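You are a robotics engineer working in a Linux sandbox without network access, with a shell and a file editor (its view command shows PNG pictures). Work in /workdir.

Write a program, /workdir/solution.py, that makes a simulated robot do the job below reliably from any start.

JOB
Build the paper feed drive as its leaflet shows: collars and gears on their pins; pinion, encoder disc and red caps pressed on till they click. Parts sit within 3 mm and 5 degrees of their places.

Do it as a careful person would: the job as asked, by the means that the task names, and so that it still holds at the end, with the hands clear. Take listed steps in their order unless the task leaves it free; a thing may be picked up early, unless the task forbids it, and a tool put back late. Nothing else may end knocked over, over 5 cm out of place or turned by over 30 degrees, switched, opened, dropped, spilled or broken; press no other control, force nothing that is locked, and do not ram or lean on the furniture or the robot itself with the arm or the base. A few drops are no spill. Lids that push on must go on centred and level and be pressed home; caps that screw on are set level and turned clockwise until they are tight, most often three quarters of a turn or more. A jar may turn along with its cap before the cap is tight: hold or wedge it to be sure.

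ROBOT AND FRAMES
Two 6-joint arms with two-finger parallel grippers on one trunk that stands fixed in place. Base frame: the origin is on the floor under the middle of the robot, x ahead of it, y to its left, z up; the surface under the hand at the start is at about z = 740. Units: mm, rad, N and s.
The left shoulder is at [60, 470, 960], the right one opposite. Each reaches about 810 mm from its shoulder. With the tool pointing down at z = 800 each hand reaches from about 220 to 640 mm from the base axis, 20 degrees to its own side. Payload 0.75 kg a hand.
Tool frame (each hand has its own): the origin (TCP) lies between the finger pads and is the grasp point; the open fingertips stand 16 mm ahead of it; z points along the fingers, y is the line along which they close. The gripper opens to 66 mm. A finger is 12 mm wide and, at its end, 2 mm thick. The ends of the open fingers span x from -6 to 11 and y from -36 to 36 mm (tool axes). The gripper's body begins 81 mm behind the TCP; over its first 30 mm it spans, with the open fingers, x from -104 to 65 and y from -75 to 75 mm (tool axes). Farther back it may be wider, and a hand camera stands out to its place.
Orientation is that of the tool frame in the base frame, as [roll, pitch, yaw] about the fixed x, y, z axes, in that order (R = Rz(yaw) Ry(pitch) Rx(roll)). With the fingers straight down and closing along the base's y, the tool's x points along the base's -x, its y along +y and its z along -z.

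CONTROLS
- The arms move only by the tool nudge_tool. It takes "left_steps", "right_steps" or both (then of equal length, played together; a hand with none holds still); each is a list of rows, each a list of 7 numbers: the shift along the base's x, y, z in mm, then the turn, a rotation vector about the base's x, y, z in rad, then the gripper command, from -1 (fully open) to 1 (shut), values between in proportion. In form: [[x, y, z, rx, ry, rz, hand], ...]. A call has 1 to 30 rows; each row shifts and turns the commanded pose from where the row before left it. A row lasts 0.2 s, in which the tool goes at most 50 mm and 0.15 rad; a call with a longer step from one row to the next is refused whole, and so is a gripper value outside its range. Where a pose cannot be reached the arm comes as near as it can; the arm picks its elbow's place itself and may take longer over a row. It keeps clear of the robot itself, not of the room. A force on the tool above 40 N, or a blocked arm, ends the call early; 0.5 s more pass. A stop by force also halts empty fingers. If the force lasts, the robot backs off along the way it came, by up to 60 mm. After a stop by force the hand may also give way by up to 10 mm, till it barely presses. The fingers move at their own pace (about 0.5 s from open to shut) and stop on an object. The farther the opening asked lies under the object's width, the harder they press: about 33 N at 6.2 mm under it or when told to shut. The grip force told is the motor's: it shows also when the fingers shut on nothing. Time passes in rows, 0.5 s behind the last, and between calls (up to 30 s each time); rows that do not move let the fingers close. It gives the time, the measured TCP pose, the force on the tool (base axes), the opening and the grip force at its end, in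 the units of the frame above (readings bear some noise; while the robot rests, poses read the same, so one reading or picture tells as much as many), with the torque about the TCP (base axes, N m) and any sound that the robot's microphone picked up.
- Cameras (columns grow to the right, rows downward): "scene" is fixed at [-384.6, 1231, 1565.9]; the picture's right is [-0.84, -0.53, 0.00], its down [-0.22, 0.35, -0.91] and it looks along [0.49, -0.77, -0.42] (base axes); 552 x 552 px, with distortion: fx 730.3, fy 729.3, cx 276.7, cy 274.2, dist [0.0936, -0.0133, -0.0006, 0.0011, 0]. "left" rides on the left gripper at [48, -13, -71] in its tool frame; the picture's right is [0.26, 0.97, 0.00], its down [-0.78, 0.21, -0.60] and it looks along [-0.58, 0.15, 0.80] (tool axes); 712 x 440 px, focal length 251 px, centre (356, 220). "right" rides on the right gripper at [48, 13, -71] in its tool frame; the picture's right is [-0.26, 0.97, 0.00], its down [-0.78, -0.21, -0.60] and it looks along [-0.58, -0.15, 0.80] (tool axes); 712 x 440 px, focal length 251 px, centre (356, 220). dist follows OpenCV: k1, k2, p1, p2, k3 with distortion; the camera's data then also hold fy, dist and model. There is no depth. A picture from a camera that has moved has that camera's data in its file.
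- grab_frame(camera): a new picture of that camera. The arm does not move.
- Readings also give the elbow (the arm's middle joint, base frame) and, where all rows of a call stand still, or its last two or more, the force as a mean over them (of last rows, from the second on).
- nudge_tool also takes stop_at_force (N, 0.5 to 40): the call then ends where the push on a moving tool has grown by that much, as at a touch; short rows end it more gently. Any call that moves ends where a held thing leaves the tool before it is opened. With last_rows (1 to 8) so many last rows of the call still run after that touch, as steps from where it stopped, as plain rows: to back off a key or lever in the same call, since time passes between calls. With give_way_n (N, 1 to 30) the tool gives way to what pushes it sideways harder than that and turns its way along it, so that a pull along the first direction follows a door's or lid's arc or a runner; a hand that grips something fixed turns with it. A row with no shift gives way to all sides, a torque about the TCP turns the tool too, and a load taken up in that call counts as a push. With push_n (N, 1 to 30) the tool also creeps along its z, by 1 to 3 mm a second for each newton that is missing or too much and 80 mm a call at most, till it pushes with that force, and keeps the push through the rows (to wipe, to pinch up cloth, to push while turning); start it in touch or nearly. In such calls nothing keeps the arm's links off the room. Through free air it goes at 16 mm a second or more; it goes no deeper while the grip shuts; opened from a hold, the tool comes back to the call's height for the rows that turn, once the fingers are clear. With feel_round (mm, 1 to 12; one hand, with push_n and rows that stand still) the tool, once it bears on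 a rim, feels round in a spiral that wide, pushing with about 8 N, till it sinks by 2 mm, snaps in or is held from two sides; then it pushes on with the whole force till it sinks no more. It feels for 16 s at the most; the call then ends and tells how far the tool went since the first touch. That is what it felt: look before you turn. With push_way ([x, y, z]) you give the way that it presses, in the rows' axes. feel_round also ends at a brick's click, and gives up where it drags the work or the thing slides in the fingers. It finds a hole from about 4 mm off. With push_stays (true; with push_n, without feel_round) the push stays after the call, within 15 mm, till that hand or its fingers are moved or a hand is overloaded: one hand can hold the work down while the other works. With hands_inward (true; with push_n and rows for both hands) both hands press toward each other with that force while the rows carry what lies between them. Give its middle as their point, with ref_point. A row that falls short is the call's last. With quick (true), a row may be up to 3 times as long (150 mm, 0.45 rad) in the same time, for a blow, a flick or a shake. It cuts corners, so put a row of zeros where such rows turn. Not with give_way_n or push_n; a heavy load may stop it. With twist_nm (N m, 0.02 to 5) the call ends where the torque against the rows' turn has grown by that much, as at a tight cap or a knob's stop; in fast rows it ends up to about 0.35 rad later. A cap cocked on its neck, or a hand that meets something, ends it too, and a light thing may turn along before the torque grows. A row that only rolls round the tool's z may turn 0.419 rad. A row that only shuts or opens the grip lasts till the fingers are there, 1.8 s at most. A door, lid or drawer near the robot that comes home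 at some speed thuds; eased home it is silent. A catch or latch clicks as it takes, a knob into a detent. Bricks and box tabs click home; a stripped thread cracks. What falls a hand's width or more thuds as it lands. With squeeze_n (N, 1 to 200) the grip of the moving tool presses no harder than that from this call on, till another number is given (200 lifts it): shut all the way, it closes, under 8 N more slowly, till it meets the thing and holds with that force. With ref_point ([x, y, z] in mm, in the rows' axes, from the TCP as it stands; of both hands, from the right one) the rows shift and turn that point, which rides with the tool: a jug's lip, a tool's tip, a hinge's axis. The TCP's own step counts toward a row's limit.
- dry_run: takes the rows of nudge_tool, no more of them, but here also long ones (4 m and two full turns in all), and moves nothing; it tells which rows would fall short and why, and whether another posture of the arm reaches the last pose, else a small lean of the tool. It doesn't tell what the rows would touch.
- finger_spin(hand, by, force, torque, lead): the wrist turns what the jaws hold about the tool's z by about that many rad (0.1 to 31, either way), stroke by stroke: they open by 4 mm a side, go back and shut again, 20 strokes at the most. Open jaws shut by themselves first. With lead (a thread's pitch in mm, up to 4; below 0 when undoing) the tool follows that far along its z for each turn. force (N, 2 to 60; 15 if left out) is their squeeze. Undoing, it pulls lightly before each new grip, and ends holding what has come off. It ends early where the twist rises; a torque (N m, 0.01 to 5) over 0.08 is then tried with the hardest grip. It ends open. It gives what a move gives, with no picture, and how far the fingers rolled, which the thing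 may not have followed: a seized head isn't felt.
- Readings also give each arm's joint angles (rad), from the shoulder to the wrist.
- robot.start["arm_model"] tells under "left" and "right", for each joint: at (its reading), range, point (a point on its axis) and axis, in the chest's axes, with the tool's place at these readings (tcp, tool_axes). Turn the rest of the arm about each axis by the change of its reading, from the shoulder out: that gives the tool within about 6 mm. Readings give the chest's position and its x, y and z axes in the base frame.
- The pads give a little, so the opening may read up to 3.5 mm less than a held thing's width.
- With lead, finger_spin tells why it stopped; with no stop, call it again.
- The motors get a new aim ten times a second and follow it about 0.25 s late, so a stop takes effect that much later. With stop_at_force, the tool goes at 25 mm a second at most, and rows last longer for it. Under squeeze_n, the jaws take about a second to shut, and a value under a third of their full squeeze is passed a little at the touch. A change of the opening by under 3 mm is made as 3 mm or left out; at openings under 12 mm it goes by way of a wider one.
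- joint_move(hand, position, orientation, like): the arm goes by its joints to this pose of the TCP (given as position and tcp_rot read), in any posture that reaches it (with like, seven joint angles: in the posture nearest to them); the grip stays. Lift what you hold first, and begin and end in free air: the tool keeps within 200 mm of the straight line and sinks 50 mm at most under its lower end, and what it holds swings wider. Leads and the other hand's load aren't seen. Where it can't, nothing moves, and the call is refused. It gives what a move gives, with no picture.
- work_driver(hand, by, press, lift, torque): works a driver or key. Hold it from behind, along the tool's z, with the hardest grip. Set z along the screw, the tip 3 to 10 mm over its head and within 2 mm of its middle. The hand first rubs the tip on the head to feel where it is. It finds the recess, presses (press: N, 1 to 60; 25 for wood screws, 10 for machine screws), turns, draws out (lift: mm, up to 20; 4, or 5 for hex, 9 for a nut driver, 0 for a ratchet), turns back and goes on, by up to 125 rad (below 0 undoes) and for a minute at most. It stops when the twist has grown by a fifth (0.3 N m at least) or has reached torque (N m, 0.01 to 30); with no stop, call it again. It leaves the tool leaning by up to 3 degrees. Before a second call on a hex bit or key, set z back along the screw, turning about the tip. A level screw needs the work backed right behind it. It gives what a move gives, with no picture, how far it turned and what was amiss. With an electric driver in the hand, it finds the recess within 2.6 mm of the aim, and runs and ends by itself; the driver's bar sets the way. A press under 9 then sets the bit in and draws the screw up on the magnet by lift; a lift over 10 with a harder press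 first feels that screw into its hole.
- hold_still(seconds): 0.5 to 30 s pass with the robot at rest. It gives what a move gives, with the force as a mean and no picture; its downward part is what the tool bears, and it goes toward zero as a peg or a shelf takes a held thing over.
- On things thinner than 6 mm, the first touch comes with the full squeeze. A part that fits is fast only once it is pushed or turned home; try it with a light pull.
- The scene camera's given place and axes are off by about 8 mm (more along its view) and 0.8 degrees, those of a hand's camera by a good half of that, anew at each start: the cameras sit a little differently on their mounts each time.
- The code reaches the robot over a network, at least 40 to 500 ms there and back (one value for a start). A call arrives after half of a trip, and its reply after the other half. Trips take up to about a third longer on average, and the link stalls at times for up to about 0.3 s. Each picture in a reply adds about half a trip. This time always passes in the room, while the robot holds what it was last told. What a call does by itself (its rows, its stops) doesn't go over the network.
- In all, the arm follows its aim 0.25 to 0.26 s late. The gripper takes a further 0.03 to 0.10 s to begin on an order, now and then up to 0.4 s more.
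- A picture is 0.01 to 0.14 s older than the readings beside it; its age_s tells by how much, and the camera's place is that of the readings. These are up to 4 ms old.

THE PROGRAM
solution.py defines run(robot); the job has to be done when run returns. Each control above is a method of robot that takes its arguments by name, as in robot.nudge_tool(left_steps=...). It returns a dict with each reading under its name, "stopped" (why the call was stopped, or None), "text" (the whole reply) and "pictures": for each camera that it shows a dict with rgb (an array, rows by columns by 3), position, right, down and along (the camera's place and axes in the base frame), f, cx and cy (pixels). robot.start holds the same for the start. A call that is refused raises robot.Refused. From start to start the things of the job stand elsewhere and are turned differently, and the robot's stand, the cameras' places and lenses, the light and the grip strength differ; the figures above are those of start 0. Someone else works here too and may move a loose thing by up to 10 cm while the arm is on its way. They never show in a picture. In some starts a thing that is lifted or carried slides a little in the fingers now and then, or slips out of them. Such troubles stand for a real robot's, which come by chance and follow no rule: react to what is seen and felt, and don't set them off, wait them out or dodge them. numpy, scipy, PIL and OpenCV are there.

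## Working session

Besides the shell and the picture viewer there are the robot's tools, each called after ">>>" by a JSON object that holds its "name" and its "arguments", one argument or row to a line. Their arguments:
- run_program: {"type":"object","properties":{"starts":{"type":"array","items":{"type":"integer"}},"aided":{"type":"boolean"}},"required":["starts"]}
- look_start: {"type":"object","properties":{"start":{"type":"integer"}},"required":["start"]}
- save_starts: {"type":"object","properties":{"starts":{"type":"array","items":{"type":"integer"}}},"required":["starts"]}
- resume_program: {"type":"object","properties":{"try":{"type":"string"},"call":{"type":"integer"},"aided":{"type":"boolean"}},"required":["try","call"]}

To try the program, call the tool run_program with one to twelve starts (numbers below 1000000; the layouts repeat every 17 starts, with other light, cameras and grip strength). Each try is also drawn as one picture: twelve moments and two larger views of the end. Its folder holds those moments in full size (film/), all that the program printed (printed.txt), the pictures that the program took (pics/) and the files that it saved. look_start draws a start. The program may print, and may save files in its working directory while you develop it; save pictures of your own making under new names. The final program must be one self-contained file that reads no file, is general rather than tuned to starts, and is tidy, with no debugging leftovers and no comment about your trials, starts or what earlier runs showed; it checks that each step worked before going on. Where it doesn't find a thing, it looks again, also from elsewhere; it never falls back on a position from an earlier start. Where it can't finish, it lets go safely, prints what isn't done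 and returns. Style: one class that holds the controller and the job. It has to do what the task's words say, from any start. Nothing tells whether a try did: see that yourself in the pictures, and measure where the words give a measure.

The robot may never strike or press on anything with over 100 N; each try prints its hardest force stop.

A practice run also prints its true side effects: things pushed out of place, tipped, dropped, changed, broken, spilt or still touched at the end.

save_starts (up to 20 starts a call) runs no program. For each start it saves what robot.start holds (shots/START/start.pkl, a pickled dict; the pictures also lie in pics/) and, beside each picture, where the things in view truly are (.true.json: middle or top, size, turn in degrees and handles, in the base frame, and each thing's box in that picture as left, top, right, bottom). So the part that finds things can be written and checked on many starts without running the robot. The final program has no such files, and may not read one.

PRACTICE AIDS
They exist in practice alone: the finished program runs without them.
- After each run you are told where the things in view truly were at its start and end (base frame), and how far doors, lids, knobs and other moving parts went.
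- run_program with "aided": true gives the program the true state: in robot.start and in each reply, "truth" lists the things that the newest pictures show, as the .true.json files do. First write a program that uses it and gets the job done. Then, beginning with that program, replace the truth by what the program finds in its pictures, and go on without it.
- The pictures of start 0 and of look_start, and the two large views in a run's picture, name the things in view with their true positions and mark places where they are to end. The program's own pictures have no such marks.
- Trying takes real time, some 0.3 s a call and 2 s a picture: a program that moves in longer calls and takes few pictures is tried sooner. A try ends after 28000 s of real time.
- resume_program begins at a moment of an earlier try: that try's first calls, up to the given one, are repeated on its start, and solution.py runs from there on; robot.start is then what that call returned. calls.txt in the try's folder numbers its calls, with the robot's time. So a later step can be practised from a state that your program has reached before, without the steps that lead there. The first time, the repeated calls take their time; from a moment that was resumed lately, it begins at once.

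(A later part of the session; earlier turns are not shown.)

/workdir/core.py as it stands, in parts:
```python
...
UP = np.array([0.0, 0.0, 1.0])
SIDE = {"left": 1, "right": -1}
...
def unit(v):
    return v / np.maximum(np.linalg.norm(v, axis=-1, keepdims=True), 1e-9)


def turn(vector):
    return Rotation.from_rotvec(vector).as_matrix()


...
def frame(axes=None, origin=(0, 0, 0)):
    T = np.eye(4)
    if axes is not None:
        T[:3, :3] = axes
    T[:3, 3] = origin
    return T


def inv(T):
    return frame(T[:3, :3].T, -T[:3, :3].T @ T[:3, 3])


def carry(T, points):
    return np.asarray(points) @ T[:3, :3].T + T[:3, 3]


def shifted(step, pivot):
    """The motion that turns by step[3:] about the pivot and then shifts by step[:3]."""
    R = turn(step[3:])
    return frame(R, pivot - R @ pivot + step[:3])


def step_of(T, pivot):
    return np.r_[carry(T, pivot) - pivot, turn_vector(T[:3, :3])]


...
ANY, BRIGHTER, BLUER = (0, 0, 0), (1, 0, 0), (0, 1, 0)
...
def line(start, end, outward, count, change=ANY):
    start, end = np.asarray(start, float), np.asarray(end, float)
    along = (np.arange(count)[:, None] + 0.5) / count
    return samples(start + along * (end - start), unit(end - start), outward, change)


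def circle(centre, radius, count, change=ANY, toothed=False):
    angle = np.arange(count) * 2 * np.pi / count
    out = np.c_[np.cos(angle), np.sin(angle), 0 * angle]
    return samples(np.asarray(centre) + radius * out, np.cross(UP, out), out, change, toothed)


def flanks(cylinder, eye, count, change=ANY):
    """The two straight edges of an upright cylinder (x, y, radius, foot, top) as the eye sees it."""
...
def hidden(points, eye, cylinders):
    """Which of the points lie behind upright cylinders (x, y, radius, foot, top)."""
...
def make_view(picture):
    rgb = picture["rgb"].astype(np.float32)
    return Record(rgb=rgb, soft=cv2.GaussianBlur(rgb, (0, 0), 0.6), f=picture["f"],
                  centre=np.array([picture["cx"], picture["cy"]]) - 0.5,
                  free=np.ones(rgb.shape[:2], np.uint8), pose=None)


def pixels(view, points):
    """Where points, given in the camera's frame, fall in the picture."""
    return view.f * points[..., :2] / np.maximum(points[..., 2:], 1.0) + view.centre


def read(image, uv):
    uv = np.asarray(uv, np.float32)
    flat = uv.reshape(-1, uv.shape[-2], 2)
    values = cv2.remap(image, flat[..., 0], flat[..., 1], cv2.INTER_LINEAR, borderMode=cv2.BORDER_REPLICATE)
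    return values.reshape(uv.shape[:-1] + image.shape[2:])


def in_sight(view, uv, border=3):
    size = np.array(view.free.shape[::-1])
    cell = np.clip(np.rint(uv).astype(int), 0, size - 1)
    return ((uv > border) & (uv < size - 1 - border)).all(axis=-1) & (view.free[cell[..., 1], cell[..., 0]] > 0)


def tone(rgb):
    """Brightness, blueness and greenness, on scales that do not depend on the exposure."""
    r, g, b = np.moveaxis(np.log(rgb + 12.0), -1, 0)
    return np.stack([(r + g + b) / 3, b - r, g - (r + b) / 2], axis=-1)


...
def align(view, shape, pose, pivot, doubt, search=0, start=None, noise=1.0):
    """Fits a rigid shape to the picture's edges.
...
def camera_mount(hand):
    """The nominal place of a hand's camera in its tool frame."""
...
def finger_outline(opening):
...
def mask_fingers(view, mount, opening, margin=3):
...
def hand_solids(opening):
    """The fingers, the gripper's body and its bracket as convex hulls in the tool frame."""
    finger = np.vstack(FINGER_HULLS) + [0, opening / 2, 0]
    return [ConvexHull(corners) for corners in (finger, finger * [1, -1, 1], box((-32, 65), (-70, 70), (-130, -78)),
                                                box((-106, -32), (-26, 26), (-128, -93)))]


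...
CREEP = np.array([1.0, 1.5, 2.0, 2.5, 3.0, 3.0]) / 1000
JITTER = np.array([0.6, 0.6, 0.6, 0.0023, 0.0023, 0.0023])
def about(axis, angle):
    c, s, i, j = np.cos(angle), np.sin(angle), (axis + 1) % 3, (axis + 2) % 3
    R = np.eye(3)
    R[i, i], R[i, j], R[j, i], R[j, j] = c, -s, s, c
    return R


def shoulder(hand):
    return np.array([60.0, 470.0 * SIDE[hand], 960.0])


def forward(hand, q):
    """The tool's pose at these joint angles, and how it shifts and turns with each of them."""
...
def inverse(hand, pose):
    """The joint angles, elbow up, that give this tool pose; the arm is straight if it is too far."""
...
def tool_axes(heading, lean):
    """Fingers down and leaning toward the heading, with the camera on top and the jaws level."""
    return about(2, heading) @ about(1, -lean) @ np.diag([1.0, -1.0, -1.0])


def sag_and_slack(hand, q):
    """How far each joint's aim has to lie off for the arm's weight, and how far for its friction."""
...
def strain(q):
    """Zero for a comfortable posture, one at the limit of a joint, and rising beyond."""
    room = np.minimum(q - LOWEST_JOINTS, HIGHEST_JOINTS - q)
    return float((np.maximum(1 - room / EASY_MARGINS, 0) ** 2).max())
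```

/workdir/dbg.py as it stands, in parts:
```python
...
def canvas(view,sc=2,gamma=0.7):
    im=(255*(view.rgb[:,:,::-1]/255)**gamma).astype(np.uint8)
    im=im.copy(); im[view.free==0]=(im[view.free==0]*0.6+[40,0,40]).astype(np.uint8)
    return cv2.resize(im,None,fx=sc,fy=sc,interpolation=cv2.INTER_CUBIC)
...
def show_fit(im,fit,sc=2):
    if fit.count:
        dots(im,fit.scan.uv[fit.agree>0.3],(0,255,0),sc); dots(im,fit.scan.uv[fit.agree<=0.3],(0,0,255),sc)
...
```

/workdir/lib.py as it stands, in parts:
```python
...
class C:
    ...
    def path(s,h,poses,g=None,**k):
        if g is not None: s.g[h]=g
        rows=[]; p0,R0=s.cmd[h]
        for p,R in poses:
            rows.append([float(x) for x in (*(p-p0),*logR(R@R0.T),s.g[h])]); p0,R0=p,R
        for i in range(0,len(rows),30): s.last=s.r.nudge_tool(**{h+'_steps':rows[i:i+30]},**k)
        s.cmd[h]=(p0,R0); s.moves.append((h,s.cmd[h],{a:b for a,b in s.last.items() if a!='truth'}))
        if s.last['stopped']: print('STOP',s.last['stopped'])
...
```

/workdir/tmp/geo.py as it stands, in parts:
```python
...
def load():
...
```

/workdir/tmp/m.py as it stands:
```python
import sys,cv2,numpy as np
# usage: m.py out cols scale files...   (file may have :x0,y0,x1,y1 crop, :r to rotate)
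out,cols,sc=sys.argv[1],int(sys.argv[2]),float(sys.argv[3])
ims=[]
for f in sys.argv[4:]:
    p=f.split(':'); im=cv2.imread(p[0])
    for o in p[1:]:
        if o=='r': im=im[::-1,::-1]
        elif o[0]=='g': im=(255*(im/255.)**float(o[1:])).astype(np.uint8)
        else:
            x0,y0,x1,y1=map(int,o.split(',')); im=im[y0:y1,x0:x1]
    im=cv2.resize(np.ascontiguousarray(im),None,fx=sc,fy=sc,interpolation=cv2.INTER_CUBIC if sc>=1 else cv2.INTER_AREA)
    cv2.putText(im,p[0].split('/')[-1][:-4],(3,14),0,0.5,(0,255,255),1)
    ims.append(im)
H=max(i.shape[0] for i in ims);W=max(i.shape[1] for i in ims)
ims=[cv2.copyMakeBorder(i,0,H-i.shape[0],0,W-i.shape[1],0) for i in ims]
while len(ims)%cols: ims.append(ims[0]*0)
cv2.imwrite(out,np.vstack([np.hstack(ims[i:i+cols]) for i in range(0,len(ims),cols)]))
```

View /workdir/tmp/a.png

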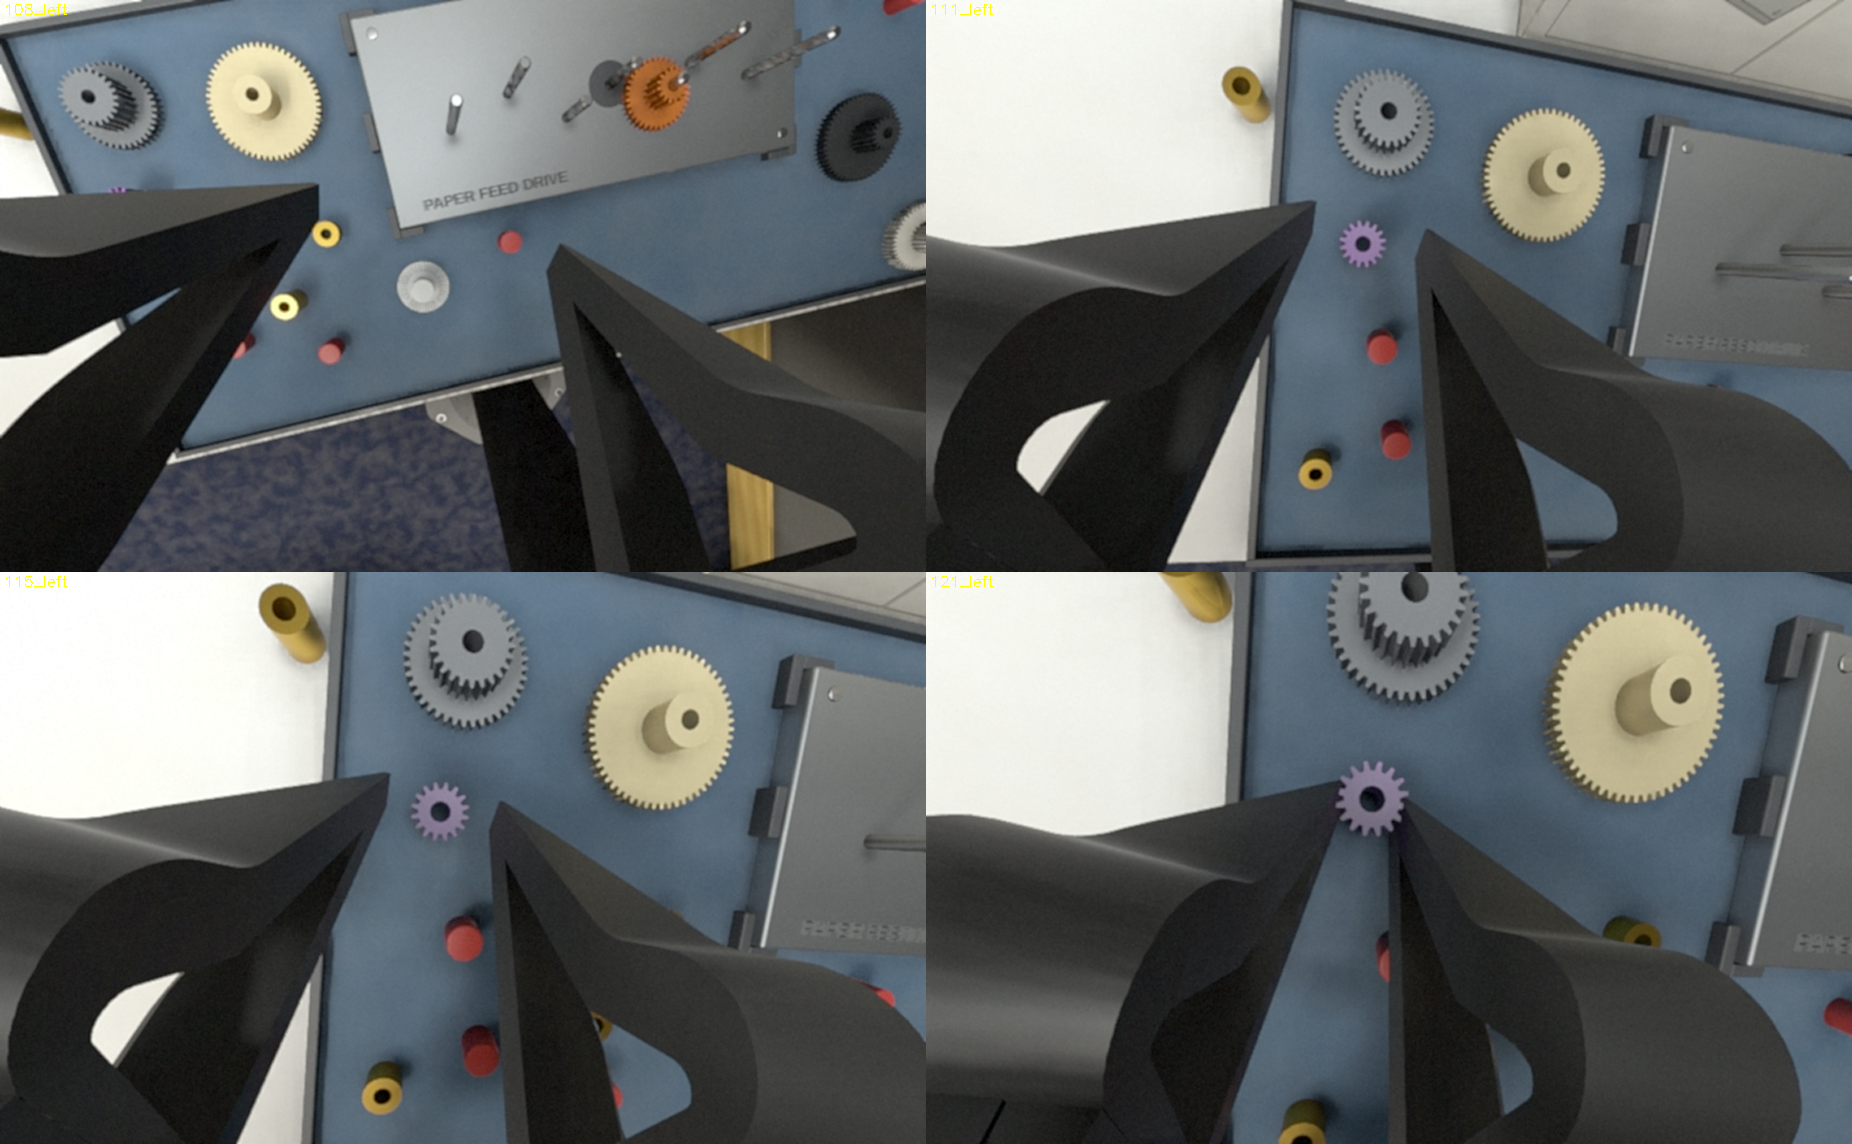

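```bash
cd /workdir && cat > parts.py <<'E'
from core import *

# ---------------------------------------------------------------- the kit
# The board frame has its origin on the mat under the middle of the plate, x away from the robot.

MAT_LEVEL, TABLE_TOP, RIM_TOP, PLATE_TOP = 746.0, -6.0, 4.0, 9.7
PLATE_HALF, MAT, RIM_WIDTH = (54.2, 124.4), (-165.1, 79.8, -316.0, 297.0), 3.5
STAND_FRONT, STAND_TOP = 200.0, 835.0
PIN_RADIUS, BORE_RADIUS, MOTOR_RADIUS = 2.9, 3.05, 12.4
PINS = {"cream": (-7.24, 84.64, 44.5), "black": (5.52, 49.33, 35.5), "white": (-12.75, 17.72, 26.5),
        "motor": (0.07, -10.05, 26.5), "orange": (-11.14, -34.03, 26.5), "grey": (3.11, -58.74, 35.5),
        "green": (-9.36, -93.07, 44.5)}
# A part is a stack of tiers (radius, top, toothed).
KINDS = {
    "cream gear": Record(tiers=[(28, 8, True), (9, 18, False)], bored=True),
    "green gear": Record(tiers=[(24, 8, True), (9, 18, False)], bored=True),
    "black gear": Record(tiers=[(26, 8, True), (9, 18, True)], bored=True),
    "white gear": Record(tiers=[(22, 8, True), (10, 18, True)], bored=True),
    "grey gear": Record(tiers=[(20, 8, True), (12, 18, True)], bored=True),
    "orange gear": Record(tiers=[(18, 8, True), (8, 18, True)], bored=True),
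    "motor pinion": Record(tiers=[(8, 18, True)], bored=True),
    "tall collar": Record(tiers=[(7, 18, False)], bored=True),
    "short collar": Record(tiers=[(7, 9, False)], bored=True),
    "retaining cap": Record(tiers=[(6.25, 12, False)], bored=False),
    "encoder disc": Record(tiers=[(16.1, 2, False), (6.8, 14, False)], bored=False),
}


def facing(outline, eye):
    return (unit(eye - outline[:, :3]) * outline[:, 6:9]).sum(axis=1)


def cylinders_of(kind, place, shrink=0.0):
    feet = [0] + [tier[1] for tier in KINDS[kind].tiers]
    return [(place[0], place[1], radius - shrink, place[2] + foot, place[2] + top - shrink)
            for (radius, top, _), foot in zip(KINDS[kind].tiers, feet)]


def part_outline(kind, eye, place=np.zeros(3)):
    spec, edges = KINDS[kind], []
    for (x, y, radius, foot, top), (_, _, toothed) in zip(cylinders_of(kind, place), spec.tiers):
        count = int(16 + 2 * radius)
        upper, lower = (circle([x, y, z], radius - 0.1 * toothed, count, ANY, toothed) for z in (top, foot))
        turned = facing(upper, eye)
        if toothed:
            edges += [upper[turned < 0.03], lower[turned > 0.1]]
        else:
            edges += [upper, lower[turned > 0.12]]
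            if top - foot > 4 and turned.max() > 0.2:
                edges.append(flanks((x, y, radius, foot, top), eye, 5))
    edges = np.vstack(edges)
    edges = edges[~hidden(edges[:, :3], eye, cylinders_of(kind, place, 0.4))]
    if not spec.bored:
        return edges
    top = place + UP * spec.tiers[-1][1]
    mouth = circle(place, BORE_RADIUS, 24)
    through = mouth[:, :3] + (eye - mouth[:, :3]) * (top[2] - place[2]) / max(eye[2] - place[2], 1)
    return np.vstack([edges, circle(top, BORE_RADIUS, 32, BRIGHTER),
                      mouth[np.linalg.norm(through - top, axis=1) < BORE_RADIUS - 1]])


def board_outline(eye, fitted, blockers=()):
    (hx, hy), z, (x0, x1, y0, y1), edges = PLATE_HALF, PLATE_TOP, MAT, []
    for s in (-1, 1):
        edges += [line([s * hx, a, z], [s * hx, b, z], [s, 0, 0], 30, BLUER) for a, b in ((22 - hy, -16), (16, hy - 22))]
        edges += [line([a, s * hy, z], [b, s * hy, z], [0, s, 0], 8, BLUER) for a, b in ((22 - hx, -14), (14, hx - 22))]
    plate = np.vstack(edges)
    rim = np.vstack([line([x0, y0, 0], [x0, y1, 0], [1, 0, 0], 100, BLUER), line([x1, y0, 0], [x1, y1, 0], [-1, 0, 0], 100, BLUER),
                     line([x0, y0, 0], [x1, y0, 0], [0, 1, 0], 50, BLUER), line([x0, y1, 0], [x1, y1, 0], [0, -1, 0], 50, BLUER)])
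    rim[facing(rim, eye) < 0, 2] = RIM_TOP
    edges = [plate[facing(plate, eye) < 0], rim, circle([*PINS["motor"][:2], z], MOTOR_RADIUS, 30, BRIGHTER)]
    solids = list(blockers)
    for x, y, height in PINS.values():
        top, foot = circle([x, y, z + height - 0.7], PIN_RADIUS, 14), circle([x, y, z], PIN_RADIUS, 14)
        edges += [flanks((x, y, PIN_RADIUS, z + 1, z + height - 1.5), eye, 10), top[facing(top, eye) < 0.25],
                  foot[facing(foot, eye) > 0.15]]
        solids.append((x, y, PIN_RADIUS - 0.2, z, z + height - 0.9))
    for kind, place in fitted:
        edges.append(part_outline(kind, eye, place))
        solids += cylinders_of(kind, place, 0.3)
    edges = np.vstack(edges)
    return edges[~hidden(edges[:, :3], eye, solids)]


def within(points, x0, x1, y0, y1, margin=0.0):
    x, y = points[..., 0], points[..., 1]
    return (x > x0 - margin) & (x < x1 + margin) & (y > y0 - margin) & (y < y1 + margin)


def on_plate(points, margin=0.0):
    return within(points, -PLATE_HALF[0], PLATE_HALF[0], -PLATE_HALF[1], PLATE_HALF[1], margin)


def border(x0, x1, y0, y1, z):
    corners = np.array([(x0, y0, z), (x1, y0, z), (x1, y1, z), (x0, y1, z)])
    return np.vstack([np.linspace(a, b, int(np.linalg.norm(b - a) / 3)) for a, b in zip(corners, np.roll(corners, 1, 0))])


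def rims(cylinders):
    return np.vstack([circle([x, y, top], radius, int(8 + 1.5 * radius))[:, :3] for x, y, radius, _, top in cylinders])


def ground_grid(x0, x1, y0, y1, spacing, z=0.0):
    x, y = np.meshgrid(np.arange(x0, x1 + 1e-6, spacing), np.arange(y0, y1 + 1e-6, spacing), indexing="ij")
    return np.stack([x, y, np.full(x.shape, z)], axis=-1)


@lru_cache(maxsize=1)
def furniture():
    """Points on the upper edges of all that is fixed: rim, plate, pins and the leaflet behind them."""
    (hx, hy), (x0, x1, y0, y1), w = PLATE_HALF, MAT, RIM_WIDTH
    leaflet = ground_grid(0, 230, -165, 165, 15)[..., ::-1].reshape(-1, 3)
    leaflet[:, 0] = x1 + 8 + 0.2 * leaflet[:, 2]
    return np.vstack([border(*MAT, RIM_TOP), border(x0 - w, x1 + w, y0 - w, y1 + w, RIM_TOP), leaflet,
                      border(-hx - 6, hx + 6, -hy - 6, hy + 6, PLATE_TOP),
                      rims([(x, y, PIN_RADIUS, 0, PLATE_TOP + height) for x, y, height in PINS.values()])])


def find_mat(view, camera):
    """The rough pose of the board in the base frame: where a blue mat with a grey plate fits the picture best."""
    spacing, (x0, x1, y0, y1) = 4.0, MAT
    ground = ground_grid(0, 900, -800, 800, spacing, MAT_LEVEL)
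    seen = carry(inv(camera), ground)
    uv = pixels(view, seen)
    shade = tone(read(cv2.GaussianBlur(view.rgb, (0, 0), 2), uv))
    valid = in_sight(view, uv) & (seen[..., 2] > 50)
    blue = np.clip((shade[..., 1] - 0.3) / 0.15, -1, 1)
    evidence = (np.minimum(blue, np.clip((shade[..., 2] + 0.04) / 0.04, -1, 1)) * valid).astype(np.float32)
    patch, best = ground_grid(-240, 240, -400, 400, spacing), (0.0, None)
    for yaw in np.arange(-0.36, 0.37, 0.03):
        points = patch @ about(2, yaw)
        template = 2.0 * (within(points, *MAT) & ~on_plate(points)) - within(points, x0 + 20, x1, y0, y1, 30)
        score = cv2.filter2D(evidence, -1, template.astype(np.float32), borderType=cv2.BORDER_CONSTANT)
        if score.max() > best[0]:
            best = score.max(), frame(about(2, yaw), ground[np.unravel_index(score.argmax(), score.shape)])
    return best[1]
E
cat > main.py <<'E'
from parts import *
from scipy.ndimage import maximum_filter1d

TIP = np.array([5.0, 0.0, 13.0])
WIDE_OPEN = 66


def raised(pose, height):
    return frame(None, UP * height) @ pose


class Job:
    def __init__(self, robot):
        self.robot, self.fitted, self.loose = robot, [], []
        self.arms = [self.start_arm(hand) for hand in SIDE]

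    # ------------------------------------------------------------ moving

    def start_arm(self, hand):
        """What is known of an arm: its readings, the command it follows, and the errors of both."""
        arm = Record(hand=hand, grip=-1.0, load=None, away=False, placed=False)
        self.note(arm, self.robot.start)
        q = inverse(hand, arm.read)
        arm.aim = forward(hand, q + 0.9 * sag_and_slack(hand, q)[0])[0]
        arm.give = np.ones(7)
        arm.give_doubt = np.diag(np.array([1.5, 1.5, 2, .004, .004, .005, .15, .3, .12, .2, .3, .3, .3]) ** 2)
        mount = camera_mount(hand)
        arm.mount = inv(align(make_view(self.robot.start["pictures"][hand]), lambda eye: finger_outline(arm.opening),
                              inv(mount), mount[:3, 3], [4, 4, 4, .005, .005, .005], search=45).pose)
        arm.state, arm.doubt, arm.looked = np.zeros(10), None, q
        return arm

    def note(self, arm, reply):
        axes = Rotation.from_euler("xyz", reply[arm.hand + "_tcp_rot"]).as_matrix()
        arm.read, arm.opening = frame(axes, reply[arm.hand + "_position"]), reply[arm.hand + "_grip_width"]

    def board(self, arm):
        """The board's pose in the base frame. The state holds six joint offsets, then its place and yaw."""
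        return frame(about(2, arm.state[9]), arm.state[6:9])

    def pose_at(self, arm, q):
        return inv(self.board(arm)) @ forward(arm.hand, q + arm.state[:6])[0]

    def tool(self, arm):
        """Where the tool truly is, in the board frame."""
        return self.pose_at(arm, inverse(arm.hand, arm.read))

    def joints(self, arm, pose):
        return inverse(arm.hand, self.board(arm) @ pose) - arm.state[:6]

    def send(self, arm, aims, **options):
        rows = []
        for aim in aims:
            rows.append([*map(float, step_of(aim @ inv(arm.aim), arm.aim[:3, 3])), arm.grip])
            arm.aim = aim
        text = ""
        for first in range(0, len(rows), 30):
            reply = self.robot.nudge_tool(**{arm.hand + "_steps": rows[first:first + 30]}, **options)
            self.note(arm, reply)
            text += reply["text"]
            if reply["stopped"]:
                arm.aim = arm.read
                arm.give_doubt[:6, :6] += np.diag(np.array([3, 3, 4, .008, .008, .008]) ** 2)
                break
        return Record(stopped=reply["stopped"], text=text)

    def timed(self, arm, corners, pace):
        """Poses along a path through joint space, one for each row, slow at both ends."""
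        fine = np.vstack([np.linspace(a, b, 2 + int(np.abs(b - a).max() / 0.1)) for a, b in zip(corners, corners[1:])])
        poses = [forward(arm.hand, q)[0] for q in fine]
        steps = np.array([step_of(b @ inv(a), a[:3, 3]) for a, b in zip(poses, poses[1:])])
        length = np.r_[0, np.cumsum(np.maximum(np.linalg.norm(steps[:, :3], axis=1),
                                               290 * np.linalg.norm(steps[:, 3:], axis=1)) + 1e-6)]
        strides = []
        while sum(strides) < length[-1]:
            count = len(strides) + 1
            strides = [min(pace, 15.0 * (i + 1), 3.5 * (count - i) ** 1.5) for i in range(count)]
        marks = np.cumsum(strides) * length[-1] / sum(strides)
        return [forward(arm.hand, [np.interp(mark, length, column) for column in fine.T])[0] for mark in marks]

    def aim_for(self, arm, q, way=0.0):
        """The joint command that holds the arm at q, having come there moving the given way."""
        sag, slack = sag_and_slack(arm.hand, q)
        return q + arm.give[0] * sag + way * arm.give[1:] * slack

    def drive(self, arm, legs, pace=38.0, free=True, **options):
        """Moves through legs of joint angles, slowing between them; a free move also refines the arm's model."""
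        q, last, aims = inverse(arm.hand, arm.read), inverse(arm.hand, arm.aim), []
        for leg in legs:
            corners = []
            for goal in leg:
                change, way = goal - q, np.clip((goal - q) / CREEP, -1, 1)
                corners += [self.aim_for(arm, q, way), self.aim_for(arm, goal, way)]
                q = goal
            aims += self.timed(arm, [last, corners[0]], 38.0)[:-1] if np.abs(corners[0] - last).max() > 0.045 else []
            aims += [forward(arm.hand, corners[0])[0]] + self.timed(arm, corners, pace)
            last = corners[-1]
        reply = self.send(arm, aims + [aims[-1], forward(arm.hand, self.aim_for(arm, q))[0]], **options)
        if free and not reply.stopped:
            self.learn(arm, q, change, way, len(aims))
        return reply

    def learn(self, arm, goal, change, way, rows):
        """Corrects the assumed command, sag and friction by how far a move fell short (a Kalman update)."""
        (pose, slope), (sag, slack) = forward(arm.hand, goal), sag_and_slack(arm.hand, goal)
        miss = slope @ (goal - inverse(arm.hand, arm.read))
        effect = np.c_[-np.eye(6, 3), -np.vstack([np.zeros((3, 3)), pose[:3, :3]]), slope @ sag, slope * way * slack]
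        stuck = slope * (0.0007 + 1.5 * slack * np.exp(-np.abs(change) / 0.003))
        arm.give_doubt[:6, :6] += np.diag(JITTER ** 2) * 0.015 * rows
        spread = effect @ arm.give_doubt @ effect.T + np.diag(JITTER ** 2) + stuck @ stuck.T
        spread *= max(1.0, miss @ np.linalg.solve(spread, miss) / 25)
        gain = arm.give_doubt @ effect.T @ np.linalg.inv(spread)
        step = gain @ miss
        arm.give_doubt -= gain @ effect @ arm.give_doubt
        arm.give = np.clip(arm.give + step[6:], 0.4, 1.8)
        arm.aim = frame(arm.aim[:3, :3] @ turn(step[3:6]), arm.aim[:3, 3] + step[:3])

    def move(self, arm, pose, pace=38.0, free=True, **options):
        """Moves the tool straight to a nearby pose in the board frame."""
        start = self.tool(arm)
        step = step_of(pose @ inv(start), start[:3, 3])
        shares = np.linspace(0, 1, 2 + int(np.linalg.norm(step[:3]) / 25))[1:]
        leg = [self.joints(arm, shifted(share * step, start[:3, 3]) @ start) for share in shares]
        return self.drive(arm, [leg], pace, free, **options)

    def travel(self, arm, pose, avoid=None):
        """Goes up as far as is needed to pass over everything, across, and straight down to the pose."""
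        start, obstacles = self.tool(arm), self.obstacles(avoid)
        a, b = self.joints(arm, start), self.joints(arm, pose)
        count = 2 + int(max(np.linalg.norm((pose - start)[:3, 3]) / 25, np.abs(b - a).max() / 0.2))
        stations = [self.pose_at(arm, q) for q in np.linspace(a, b, count)]
        opening, heights = max(arm.opening, 33 * (1 - arm.grip)), []
        for station, height in zip(stations, np.linspace(start[2, 3], pose[2, 3], count)):
            while height < 260 and self.clearance(arm, raised(station, height - station[2, 3]), opening, obstacles,
                                                  arm.load, floor=20) < 14:
                height += 4
            heights.append(height)
        level = np.minimum(np.maximum.accumulate(heights), np.maximum.accumulate(heights[::-1])[::-1])
        level = np.minimum(maximum_filter1d(level, 3), max(heights))
        across = [self.joints(arm, raised(station, z - station[2, 3])) for station, z in zip(stations, level)]
        legs = [across[1:]]
        if level[0] > start[2, 3] + 3:
            legs.insert(0, [self.joints(arm, raised(start, (level[0] - start[2, 3]) / 2)), across[0]])
        if level[-1] > pose[2, 3] + 0.5:
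            legs.append([self.joints(arm, raised(pose, (level[-1] - pose[2, 3]) / 2)), b])
        arm.away = False
        return self.drive(arm, legs)

    def set_grip(self, arm, opening, **options):
        arm.grip = float(np.clip(1 - opening / 33, -1, 1))
        return self.send(arm, [arm.aim], **options)

    # ------------------------------------------------------------ room to move

    def obstacles(self, but=None):
        solids = [c for kind, place in self.fitted for c in cylinders_of(kind, place)]
        solids += [c for part in self.loose if part is not but for c in cylinders_of(part.kind, part.pose[:3, 3])]
        return np.vstack([furniture(), rims(solids)]) if solids else furniture()

    def clearance(self, arm, pose, opening, obstacles, load=None, floor=None):
        """How far the hand and its load stay from the obstacles, from the robot's stand and from a floor."""
        solids = hand_solids(round(opening)) + ([] if load is None else [load.solid])
        near = carry(inv(pose), obstacles[np.linalg.norm(obstacles - carry(pose, [-20, 0, -60]), axis=1) < 150])
        gaps = [(near @ solid.equations[:, :3].T + solid.equations[:, 3]).max(axis=1).min(initial=50) for solid in solids]
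        corners = carry(pose, np.vstack([solid.points for solid in solids]))
        body = carry(pose, np.vstack([solid.points for solid in solids[2:4]]))
        gaps += [(body[:, 2] - PLATE_TOP * on_plate(body, 15)).min() - 4, 50 if floor is None else corners[:, 2].min() - floor]
        body = carry(self.board(arm), body)
        gaps += [np.maximum(body[:, 0] - STAND_FRONT, body[:, 2] - STAND_TOP).min() - 12,
                 np.linalg.norm(body[:, :2] - shoulder(arm.hand)[:2], axis=1).min() - 125]
        return min(gaps)

    def bearing(self, arm, point):
        """The heading from the shoulder to a point, in the board frame."""
        x, y, _ = point - carry(inv(self.board(arm)), shoulder(arm.hand))
        return np.arctan2(y, x)

    # ------------------------------------------------------------ looking

    def viewpoint(self, arm, target, height):
        """An easy pose from which the hand camera has the target well above the fingers in its picture."""
        choices = []
        for lean in (0.2, 0.35, 0.5, 0.65):
            for aside in (0.25, 0.5, 0.8, 1.2):
                pose = frame(tool_axes(self.bearing(arm, target) + aside * SIDE[arm.hand], lean))
                ray = (pose @ arm.mount)[:3, :3] @ [0, -0.35, 1]
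                pose[:3, 3] = target + ray * height / ray[2] - carry(pose, arm.mount[:3, 3])
                gap = self.clearance(arm, pose, WIDE_OPEN, furniture())
                choices.append((strain(self.joints(arm, pose)) + max(0, 25 - gap) / 10 + 0.1 * aside - 0.3 * lean, pose))
        return min(choices, key=lambda choice: choice[0])

    def picture(self, arm):
        view = make_view(self.robot.grab_frame(camera=arm.hand)["pictures"][arm.hand])
        mask_fingers(view, arm.mount, arm.opening)
        return view

    def locate(self, arm, view, start=None):
        """Fits the board to the picture and corrects the arm's joint offsets by it (a Kalman update)."""
        tool, axes, q = self.tool(arm), self.board(arm)[:3, :3], inverse(arm.hand, arm.read)
        slope = forward(arm.hand, q)[1]
        slope = np.c_[np.vstack([axes.T @ slope[:3], axes.T @ slope[3:]]), np.vstack([-axes.T, np.zeros((3, 3))]),
                      -np.r_[np.cross(UP, tool[:3, 3]), UP]]
        gone, arm.looked = min(np.linalg.norm(q - arm.looked), 1.5), q
        arm.doubt[:6, :6] += np.diag((np.array([1, 2, 2, 3, 3, 3]) * (0.0003 + 0.0012 * gone)) ** 2)
        doubt = slope @ arm.doubt @ slope.T + np.diag(np.array([.3, .3, .3, .002, .002, .002]) ** 2)
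        expected = inv(tool @ arm.mount)
        blockers = [c for part in self.loose for c in cylinders_of(part.kind, part.pose[:3, 3], -2)]
        if arm.load is not None:
            blockers += cylinders_of(arm.load.kind, carry(tool, arm.load.pose[:3, 3]), -2)
        view.fit = fit = align(view, lambda eye: board_outline(eye, self.fitted, blockers), expected, tool[:3, 3], doubt,
                               search=0 if start is not None else int(np.clip(8 * np.trace(doubt) ** 0.5, 8, 36)),
                               start=start, noise=2.0)
        view.step = np.zeros(6)
        view.good = fit.support > 0.3
        if view.good:
            view.step = -step_of(inv(expected) @ fit.pose, tool[:3, 3])
            gain = arm.doubt @ slope.T @ np.linalg.inv(doubt)
            arm.state = arm.state + gain @ view.step
            arm.doubt = arm.doubt - gain @ (doubt - np.linalg.inv(fit.information + np.linalg.inv(doubt))) @ gain.T
        view.pose = inv(self.tool(arm) @ arm.mount)
        return view

    def look(self, arm):
        return self.locate(arm, self.picture(arm))

    def find_board(self, arm):
        """Looks down at the table from one place after another until mat and plate are recognised."""
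        side = SIDE[arm.hand]
        for x, y, heading in ((370, 120, -0.55), (330, 220, -0.45), (420, 60, -0.6), (400, 330, -0.1), (330, 60, -0.7)):
            self.drive(arm, [[inverse(arm.hand, frame(tool_axes(heading * side, 0.62), [x, y * side, 965]))]])
            view = self.picture(arm)
            camera = arm.read @ arm.mount
            rough = find_mat(view, camera)
            if rough is None:
                continue
            fit = align(view, lambda eye: board_outline(eye, []), inv(camera) @ rough, np.zeros(3),
                        [8, 8, 12, .05, .05, .03], search=24)
            if fit.support < 0.5 or fit.count < 250:
                continue
            arm.state = np.r_[np.zeros(6), rough[:3, 3], np.arctan2(rough[1, 0], rough[0, 0])]
            arm.doubt = np.diag(np.array([.015, .025, .025, .035, .035, .035, 30, 30, 5, .06]) ** 2)
            if self.locate(arm, view, fit.pose).good:
                self.locate(arm, view, fit.pose)
                return view
        raise RuntimeError("the plate was not found")

    def park(self, arm):
        """Takes a hand to its own side, high over the table."""
        if not arm.away:
            side = SIDE[arm.hand]
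            home = frame(tool_axes(0.25 * side, 0.35), [370, 400 * side, 950])
            if arm.doubt is None:
                aside = frame(arm.read[:3, :3], [340, 400 * side, max(arm.read[2, 3], 990)])
                self.drive(arm, [[inverse(arm.hand, aside), inverse(arm.hand, home)]])
            else:
                self.travel(arm, inv(self.board(arm)) @ home)
            arm.away = True
E
cat > exp.py <<'E'
import sys; sys.path.insert(0,'/workdir')
from main import *
from dbg import canvas,show_fit,dots
import pickle,time
np.set_printoptions(precision=2,suppress=True,linewidth=170)
class Exp(Job):
    n=0
    def say(s,*a): print(*a,file=s.f,flush=True)
    def __init__(s,robot):
        s.f=open('out.txt','w'); s.views=[]; super().__init__(robot)
    def picture(s,arm):
        r=s.robot.grab_frame(camera=arm.hand); v=make_view(r['pictures'][arm.hand]); mask_fingers(v,arm.mount,arm.opening); v.truth=r.get('truth'); return v
    def locate(s,arm,v,start=None):
        super().locate(arm,v,start); s.say('   look',arm.hand[0],v.fit.count,round(v.fit.support,2),v.step[:3],np.degrees(v.step[3:]))
        s.views.append(dict(rgb=v.rgb.astype(np.uint8),f=v.f,centre=v.centre,free=v.free,pose=v.pose,truth=v.truth,hand=arm.hand,board=s.board(arm),mount=arm.mount,opening=arm.opening,q=inverse(arm.hand,arm.read),fitpose=v.fit.pose,info=v.fit.information)); return v
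    def learn(s,arm,goal,change,way,rows):
        m=forward(arm.hand,goal)[1]@(goal-inverse(arm.hand,arm.read)); super().learn(arm,goal,change,way,rows); s.say('      miss',arm.hand[0],rows,m[:3],m[3:]*1000,'give',arm.give)
    def send(s,arm,aims,**k):
        r=super().send(arm,aims,**k); t=[l for l in r.text.split('\n') if l and not l.startswith(('left','right','chest','truth','time'))]
        if t or r.stopped: s.say('   |',r.stopped,t)
        return r
    def note(s,arm,r): super().note(arm,r); arm.force=np.array(r[arm.hand+'_force']); s.time=r['time']
    def draw(s,v,*fits):
        im=canvas(v,2); show_fit(im,v.fit)
        for f in fits: show_fit(im,f)
        s.n+=1; cv2.imwrite(f'd{s.n:02d}.jpg',im); s.say(' drew',s.n)
    def save(s): pickle.dump(s.views,open('views.pkl','wb'))
E
cat > solution.py <<'E'
import sys; sys.path.insert(0,'/workdir')
from exp import *
def run(robot):
    s=Exp(robot)
    try:
        for a in s.arms: s.park(a)
        things=[t for t in robot.start['truth']]
        for a in s.arms:
            sd=SIDE[a.hand]; v=s.find_board(a); s.draw(v); s.say('board',a.state[6:],a.state[:6]*1000,s.time)
            for x,y,h in ((-70,40,230),(-30,230,230),(-60,320,230)):
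                c,T=s.viewpoint(a,np.array([x,y*sd,0.]),h); s.travel(a,T); s.say('station',x,y,round(c,2),s.joints(a,T)); v=s.look(a)
            s.say('board',a.state[6:],a.state[:6]*1000,s.time); a.grip=1-30/33
            for x,y in ((-120,170),(10,230)):
                p=np.array([x,y*sd,55.]); R=tool_axes(s.bearing(a,p)+0.3*sd,0.3 if x<0 else 0.5); s.travel(a,frame(R,p-R@TIP)); v=s.look(a)
            s.draw(v); a.grip=1
            for lean in (0.55,0.25):
                p=np.array([-30,108*sd,22.]); R=tool_axes(s.bearing(a,p)+0.3*sd,lean); T=frame(R,p-R@TIP)
                if strain(s.joints(a,T))>1: continue
                s.travel(a,T); s.look(a); s.move(a,raised(T,-16),pace=3,free=False); s.look(a)
                s.say('touch',lean,[carry(s.tool(a),c).round(2) for c in ([.2,0,13],[9.8,0,13])],a.force)
            a.grip=-1; s.park(a)
        s.say('end',s.time)
    finally: s.save()
E
```

```text
(no output)
```

>>> {"name": "run_program", "arguments": {
  "starts": [17,21,33],
  "aided": true
}}

```text
start 17: the program crashed; ended at 34 s after 14 calls; force stops 0; side effects: none; picture: runs/015_start17/film.png
truly, at the start (base frame, mm): white gear middle [391.0, -246.0, 755.0], turned 90.0 degrees; black gear middle [466.0, -196.0, 755.0], turned 8.0 degrees; short collar middle [476.0, 147.0, 750.0], turned 32.0 degrees; cream gear middle [550.0, 160.0, 755.0], turned -90.0 degrees; tall collar middle [565.0, 290.0, 749.0], turned -122.0 degrees; orange gear middle [401.0, -157.0, 755.0], turned -95.0 degrees; grey gear middle [562.0, 235.0, 755.0], turned -90.0 degrees; short collar middle [407.0, 251.0, 750.0], turned -25.0 degrees; green gear middle [534.0, -292.0, 755.0], turned -18.0 degrees; tall collar middle [441.0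, 178.0, 755.0], turned -19.0 degrees; motor pinion middle [511.0, 240.0, 755.0], turned 9.0 degrees; encoder disc middle [432.0, 100.0, 753.0], turned -83.0 degrees; retaining cap middle [542.0, -221.0, 752.0], turned 164.0 degrees; retaining cap middle [423.0, 216.0, 752.0], turned -16.0 degrees; retaining cap middle [467.0, 227.0, 752.0], turned -155.0 degrees; retaining cap middle [406.0, 164.0, 752.0], turned 38.0 degrees
truly, at the end (base frame, mm): white gear middle [391.0, -246.0, 755.0], turned 90.0 degrees; black gear middle [466.0, -196.0, 755.0], turned 8.0 degrees; short collar middle [476.0, 147.0, 750.0], turned 32.0 degrees; cream gear middle [550.0, 160.0, 755.0], turned -90.0 degrees; tall collar middle [565.0, 290.0, 749.0], turned -122.0 degrees; orange gear middle [401.0, -157.0, 755.0], turned -95.0 degrees; grey gear middle [562.0, 235.0, 755.0], turned -90.0 degrees; short collar middle [407.0, 251.0, 750.0], turned -25.0 degrees; green gear middle [534.0, -292.0, 755.0], turned -18.0 degrees; tall collar middle [441.0, 178.0, 755.0], turned -19.0 degrees; motor pinion middle [511.0, 240.0, 755.0], turned 9.0 degrees; encoder disc middle [432.0, 100.0, 753.0], turned -83.0 degrees; retaining cap middle [542.0, -221.0, 752.0], turned 164.0 degrees; retaining cap middle [423.0, 216.0, 752.0], turned -16.0 degrees; retaining cap middle [467.0, 227.0, 752.0], turned -155.0 degrees; retaining cap middle [406.0, 164.0, 752.0], turned 38.0 degrees
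Traceback (most recent call last):
  File "solution.py", line 9, in run
    sd=SIDE[a.hand]; v=s.find_board(a); s.draw(v); s.say('board',a.state[6:],a.state[:6]*1000,s.time)
                       ~~~~~~~~~~~~^^^
  File "/workdir/main.py", line 245, in find_board
    raise RuntimeError("the plate was not found")
RuntimeError: the plate was not found

start 21: the program ran to its end; ended at 106 s after 50 calls; force stops 0; side effects: none; picture: runs/015_start21/film.png
truly, at the start (base frame, mm): white gear middle [481.0, -139.0, 755.0], turned -176.0 degrees; black gear middle [520.0, -210.0, 755.0], turned -90.0 degrees; short collar middle [506.0, 196.0, 750.0], turned 33.0 degrees; cream gear middle [600.0, 160.0, 755.0], turned -90.0 degrees; tall collar middle [551.0, 250.0, 755.0], turned 180.0 degrees; orange gear middle [515.0, -284.0, 755.0], turned 64.0 degrees; grey gear middle [601.0, 249.0, 755.0], turned 178.0 degrees; short collar middle [426.0, 66.0, 750.0], turned 73.0 degrees; green gear middle [607.0, -288.0, 755.0], turned -90.0 degrees; tall collar middle [581.0, 209.0, 755.0], turned 174.0 degrees; motor pinion middle [469.0, 41.0, 755.0], turned 93.0 degrees; encoder disc middle [460.0, 107.0, 753.0], turned 170.0 degrees; retaining cap middle [543.0, 190.0, 752.0], turned -98.0 degrees; retaining cap middle [421.0, -209.0, 752.0], turned -171.0 degrees; retaining cap middle [445.0, 236.0, 752.0], turned -171.0 degrees; retaining cap middle [444.0, -54.0, 752.0], turned 88.0 degrees
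truly, at the end (base frame, mm): white gear middle [481.0, -139.0, 755.0], turned -176.0 degrees; black gear middle [520.0, -210.0, 755.0], turned -90.0 degrees; short collar middle [506.0, 196.0, 750.0], turned 33.0 degrees; cream gear middle [600.0, 160.0, 755.0], turned -90.0 degrees; tall collar middle [551.0, 250.0, 755.0], turned 180.0 degrees; orange gear middle [515.0, -284.0, 755.0], turned 64.0 degrees; grey gear middle [601.0, 249.0, 755.0], turned 178.0 degrees; short collar middle [426.0, 66.0, 750.0], turned 73.0 degrees; green gear middle [607.0, -288.0, 755.0], turned -90.0 degrees; tall collar middle [581.0, 209.0, 755.0], turned 174.0 degrees; motor pinion middle [469.0, 41.0, 755.0], turned 93.0 degrees; encoder disc middle [517.0, 139.0, 753.0], turned 167.0 degrees; retaining cap middle [543.0, 190.0, 752.0], turned -98.0 degrees; retaining cap middle [421.0, -209.0, 752.0], turned -171.0 degrees; retaining cap middle [445.0, 236.0, 752.0], turned -171.0 degrees; retaining cap middle [444.0, -54.0, 752.0], turned 88.0 degrees

start 33: the program crashed; ended at 36 s after 14 calls; force stops 0; side effects: none; picture: runs/015_start33/film.png
truly, at the start (base frame, mm): white gear middle [463.0, -149.0, 755.0], turned 98.0 degrees; black gear middle [305.0, -158.0, 755.0], turned -115.0 degrees; cream gear middle [450.0, 310.0, 755.0], turned -90.0 degrees; tall collar middle [361.0, 442.0, 749.0], turned -71.0 degrees; orange gear middle [308.0, -39.0, 755.0], turned -66.0 degrees; grey gear middle [446.0, 403.0, 755.0], turned 17.0 degrees; green gear middle [397.0, -92.0, 755.0], turned -7.0 degrees; tall collar middle [283.0, 394.0, 755.0], turned -38.0 degrees; motor pinion middle [277.0, 162.0, 755.0], turned -133.0 degrees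; encoder disc middle [327.0, 284.0, 753.0], turned 114.0 degrees; retaining cap middle [288.0, 56.0, 752.0], turned 75.0 degrees; retaining cap middle [314.0, -91.0, 752.0], turned -50.0 degrees; retaining cap middle [481.0, -29.0, 752.0], turned 152.0 degrees; retaining cap middle [290.0, 129.0, 752.0], turned 156.0 degrees; blue job board middle [382.0, 120.0, 747.0], turned -90.0 degrees; drive frame middle [425.0, 130.0, 773.0], turned -90.0 degrees
truly, at the end (base frame, mm): white gear middle [463.0, -149.0, 755.0], turned 98.0 degrees; black gear middle [305.0, -158.0, 755.0], turned -115.0 degrees; cream gear middle [450.0, 310.0, 755.0], turned -90.0 degrees; tall collar middle [361.0, 442.0, 749.0], turned -71.0 degrees; orange gear middle [308.0, -39.0, 755.0], turned -66.0 degrees; grey gear middle [446.0, 403.0, 755.0], turned 17.0 degrees; short collar middle [280.0, 252.0, 750.0], turned 156.0 degrees; green gear middle [397.0, -92.0, 755.0], turned -7.0 degrees; tall collar middle [283.0, 394.0, 755.0], turned -38.0 degrees; motor pinion middle [277.0, 162.0, 755.0], turned -133.0 degrees; encoder disc middle [327.0, 284.0, 753.0], turned 114.0 degrees; retaining cap middle [270.0, 310.0, 752.0], turned -171.0 degrees; retaining cap middle [288.0, 56.0, 752.0], turned 75.0 degrees; retaining cap middle [269.0, 204.0, 752.0], turned -131.0 degrees; retaining cap middle [314.0, -91.0, 752.0], turned -50.0 degrees; retaining cap middle [481.0, -29.0, 752.0], turned 152.0 degrees
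Traceback (most recent call last):
  File "solution.py", line 9, in run
    sd=SIDE[a.hand]; v=s.find_board(a); s.draw(v); s.say('board',a.state[6:],a.state[:6]*1000,s.time)
                       ~~~~~~~~~~~~^^^
  File "/workdir/main.py", line 245, in find_board
    raise RuntimeError("the plate was not found")
RuntimeError: the plate was not found
```

```bash
cd /workdir; cat runs/015_start17/out.txt | cut -c1-200; grep -h -e touch -e board -e '|' -e end runs/015_start21/out.txt runs/015_start33/out.txt | cut -c1-250
```

```text
      miss l 36 [-0.1 -0.1  0.7] [-2.21  2.54  0.43] give [0.99 1.   1.   1.   0.98 0.99 0.99]
      miss r 31 [-0.9  0.   0.2] [0.13 2.03 2.87] give [0.98 1.02 1.   1.03 1.   0.98 1.02]
      miss l 12 [0.2 0.3 1.5] [-1.52 -4.94  0.92] give [1.06 0.98 0.93 1.06 0.97 0.99 1.  ]
      miss l 8 [-0.8  0.5  0.4] [-0.73  1.47  1.07] give [1.06 0.98 0.96 1.1  0.96 1.   1.06]
      miss l 10 [ 1.1 -1.1 -1.1] [ 0.5  -1.56 -0.08] give [1.01 0.96 1.02 1.17 0.9  0.88 1.07]
      miss l 12 [-0.8  -0.41  0.  ] [ 0.92  4.92 -5.71] give [1.   0.83 1.01 1.2  0.9  0.87 0.97]
      miss l 12 [ 0.6 -0.2  0.7] [-0.34 -4.95  0.08] give [1.   0.8  1.   1.22 0.79 0.84 1.  ]
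board [578.47 -11.5  747.44  -0.  ] [ -1.83  -2.04  -2.64 -30.42 -13.88  -5.23] 20.9
board [585.94  -7.16 749.45   0.02] [  3.92   5.08 -12.94 -60.09  -5.99  48.71] 31.5
touch 0.55 [array([-31.38, 106.91,  10.28]), array([-23.79, 104.  ,  15.39])] [-2.9  2.7  2.4]
touch 0.25 [array([-32.75, 108.6 ,  10.45]), array([-24.06, 105.31,  12.88])] [ 2.1 -2.7  2.7]
board [565.52  -5.57 745.7    0.04] [ 1.52  7.05  4.69 41.95  5.7  10.92] 69.3
board [563.23  -8.07 748.77   0.02] [ 4.37  3.15 -3.19 41.49 26.94 27.03] 79.7
touch 0.55 [array([ -30.7 , -107.69,   10.56]), array([ -22.98, -105.17,   15.7 ])] [2.4 2.8 3.9]
touch 0.25 [array([ -32.13, -107.39,   10.48]), array([ -23.33, -104.43,   12.93])] [8.4 6.7 3.8]
end 106.4
   | None ['head pan, tilt: [0.087, 1.082]time: 8.0', 'head pan, tilt: [0.087, 1.082]']
   | None ['head pan, tilt: [0.087, 1.082]time: 17.2', 'head pan, tilt: [0.087, 1.082]']
   | None ['head pan, tilt: [0.087, 1.082]']
   | None ['head pan, tilt: [0.087, 1.082]']
   | None ['head pan, tilt: [0.087, 1.082]']
   | None ['head pan, tilt: [0.087, 1.082]']
   | None ['head pan, tilt: [0.087, 1.082]']
```

```bash
cd /workdir && ls runs/015_start17/pics runs/015_start33/pics | head -50; python3 tmp/m.py tmp/a.png 3 0.85 runs/015_start17/pics/00[5-9]_left.png runs/015_start17/pics/000_scene.png runs/015_start33/pics/00[5-9]_left.png runs/015_start33/pics/000_scene.png; cat runs/015_start33/pics/000_scene.json; grep -c head runs/015_start21/out.txt
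```

```text
runs/015_start17/pics:
000_left.json
000_left.png
000_right.json
000_right.png
000_scene.json
000_scene.png
008_left.json
008_left.png
011_left.json
011_left.png
013_left.json
013_left.png
016_left.json
016_left.png
018_left.json
018_left.png

runs/015_start33/pics:
000_left.json
000_left.png
000_right.json
000_right.png
000_scene.json
000_scene.png
009_left.json
009_left.png
011_left.json
011_left.png
014_left.json
014_left.png
016_left.json
016_left.png
019_left.json
019_left.png
{"position": [-138.0, 6.1, 1478.1], "right": [0.0878, -0.9961, 0.0], "down": [-0.8793, -0.0775, -0.4699], "along": [0.4681, 0.0413, -0.8827], "f": 213.3, "cx": 276.7, "cy": 274.2, "fy": 213.0, "dist": [0.0936, -0.0133, -0.0006, 0.0011, 0], "model": "radial", "age_s": 0.047}0
```

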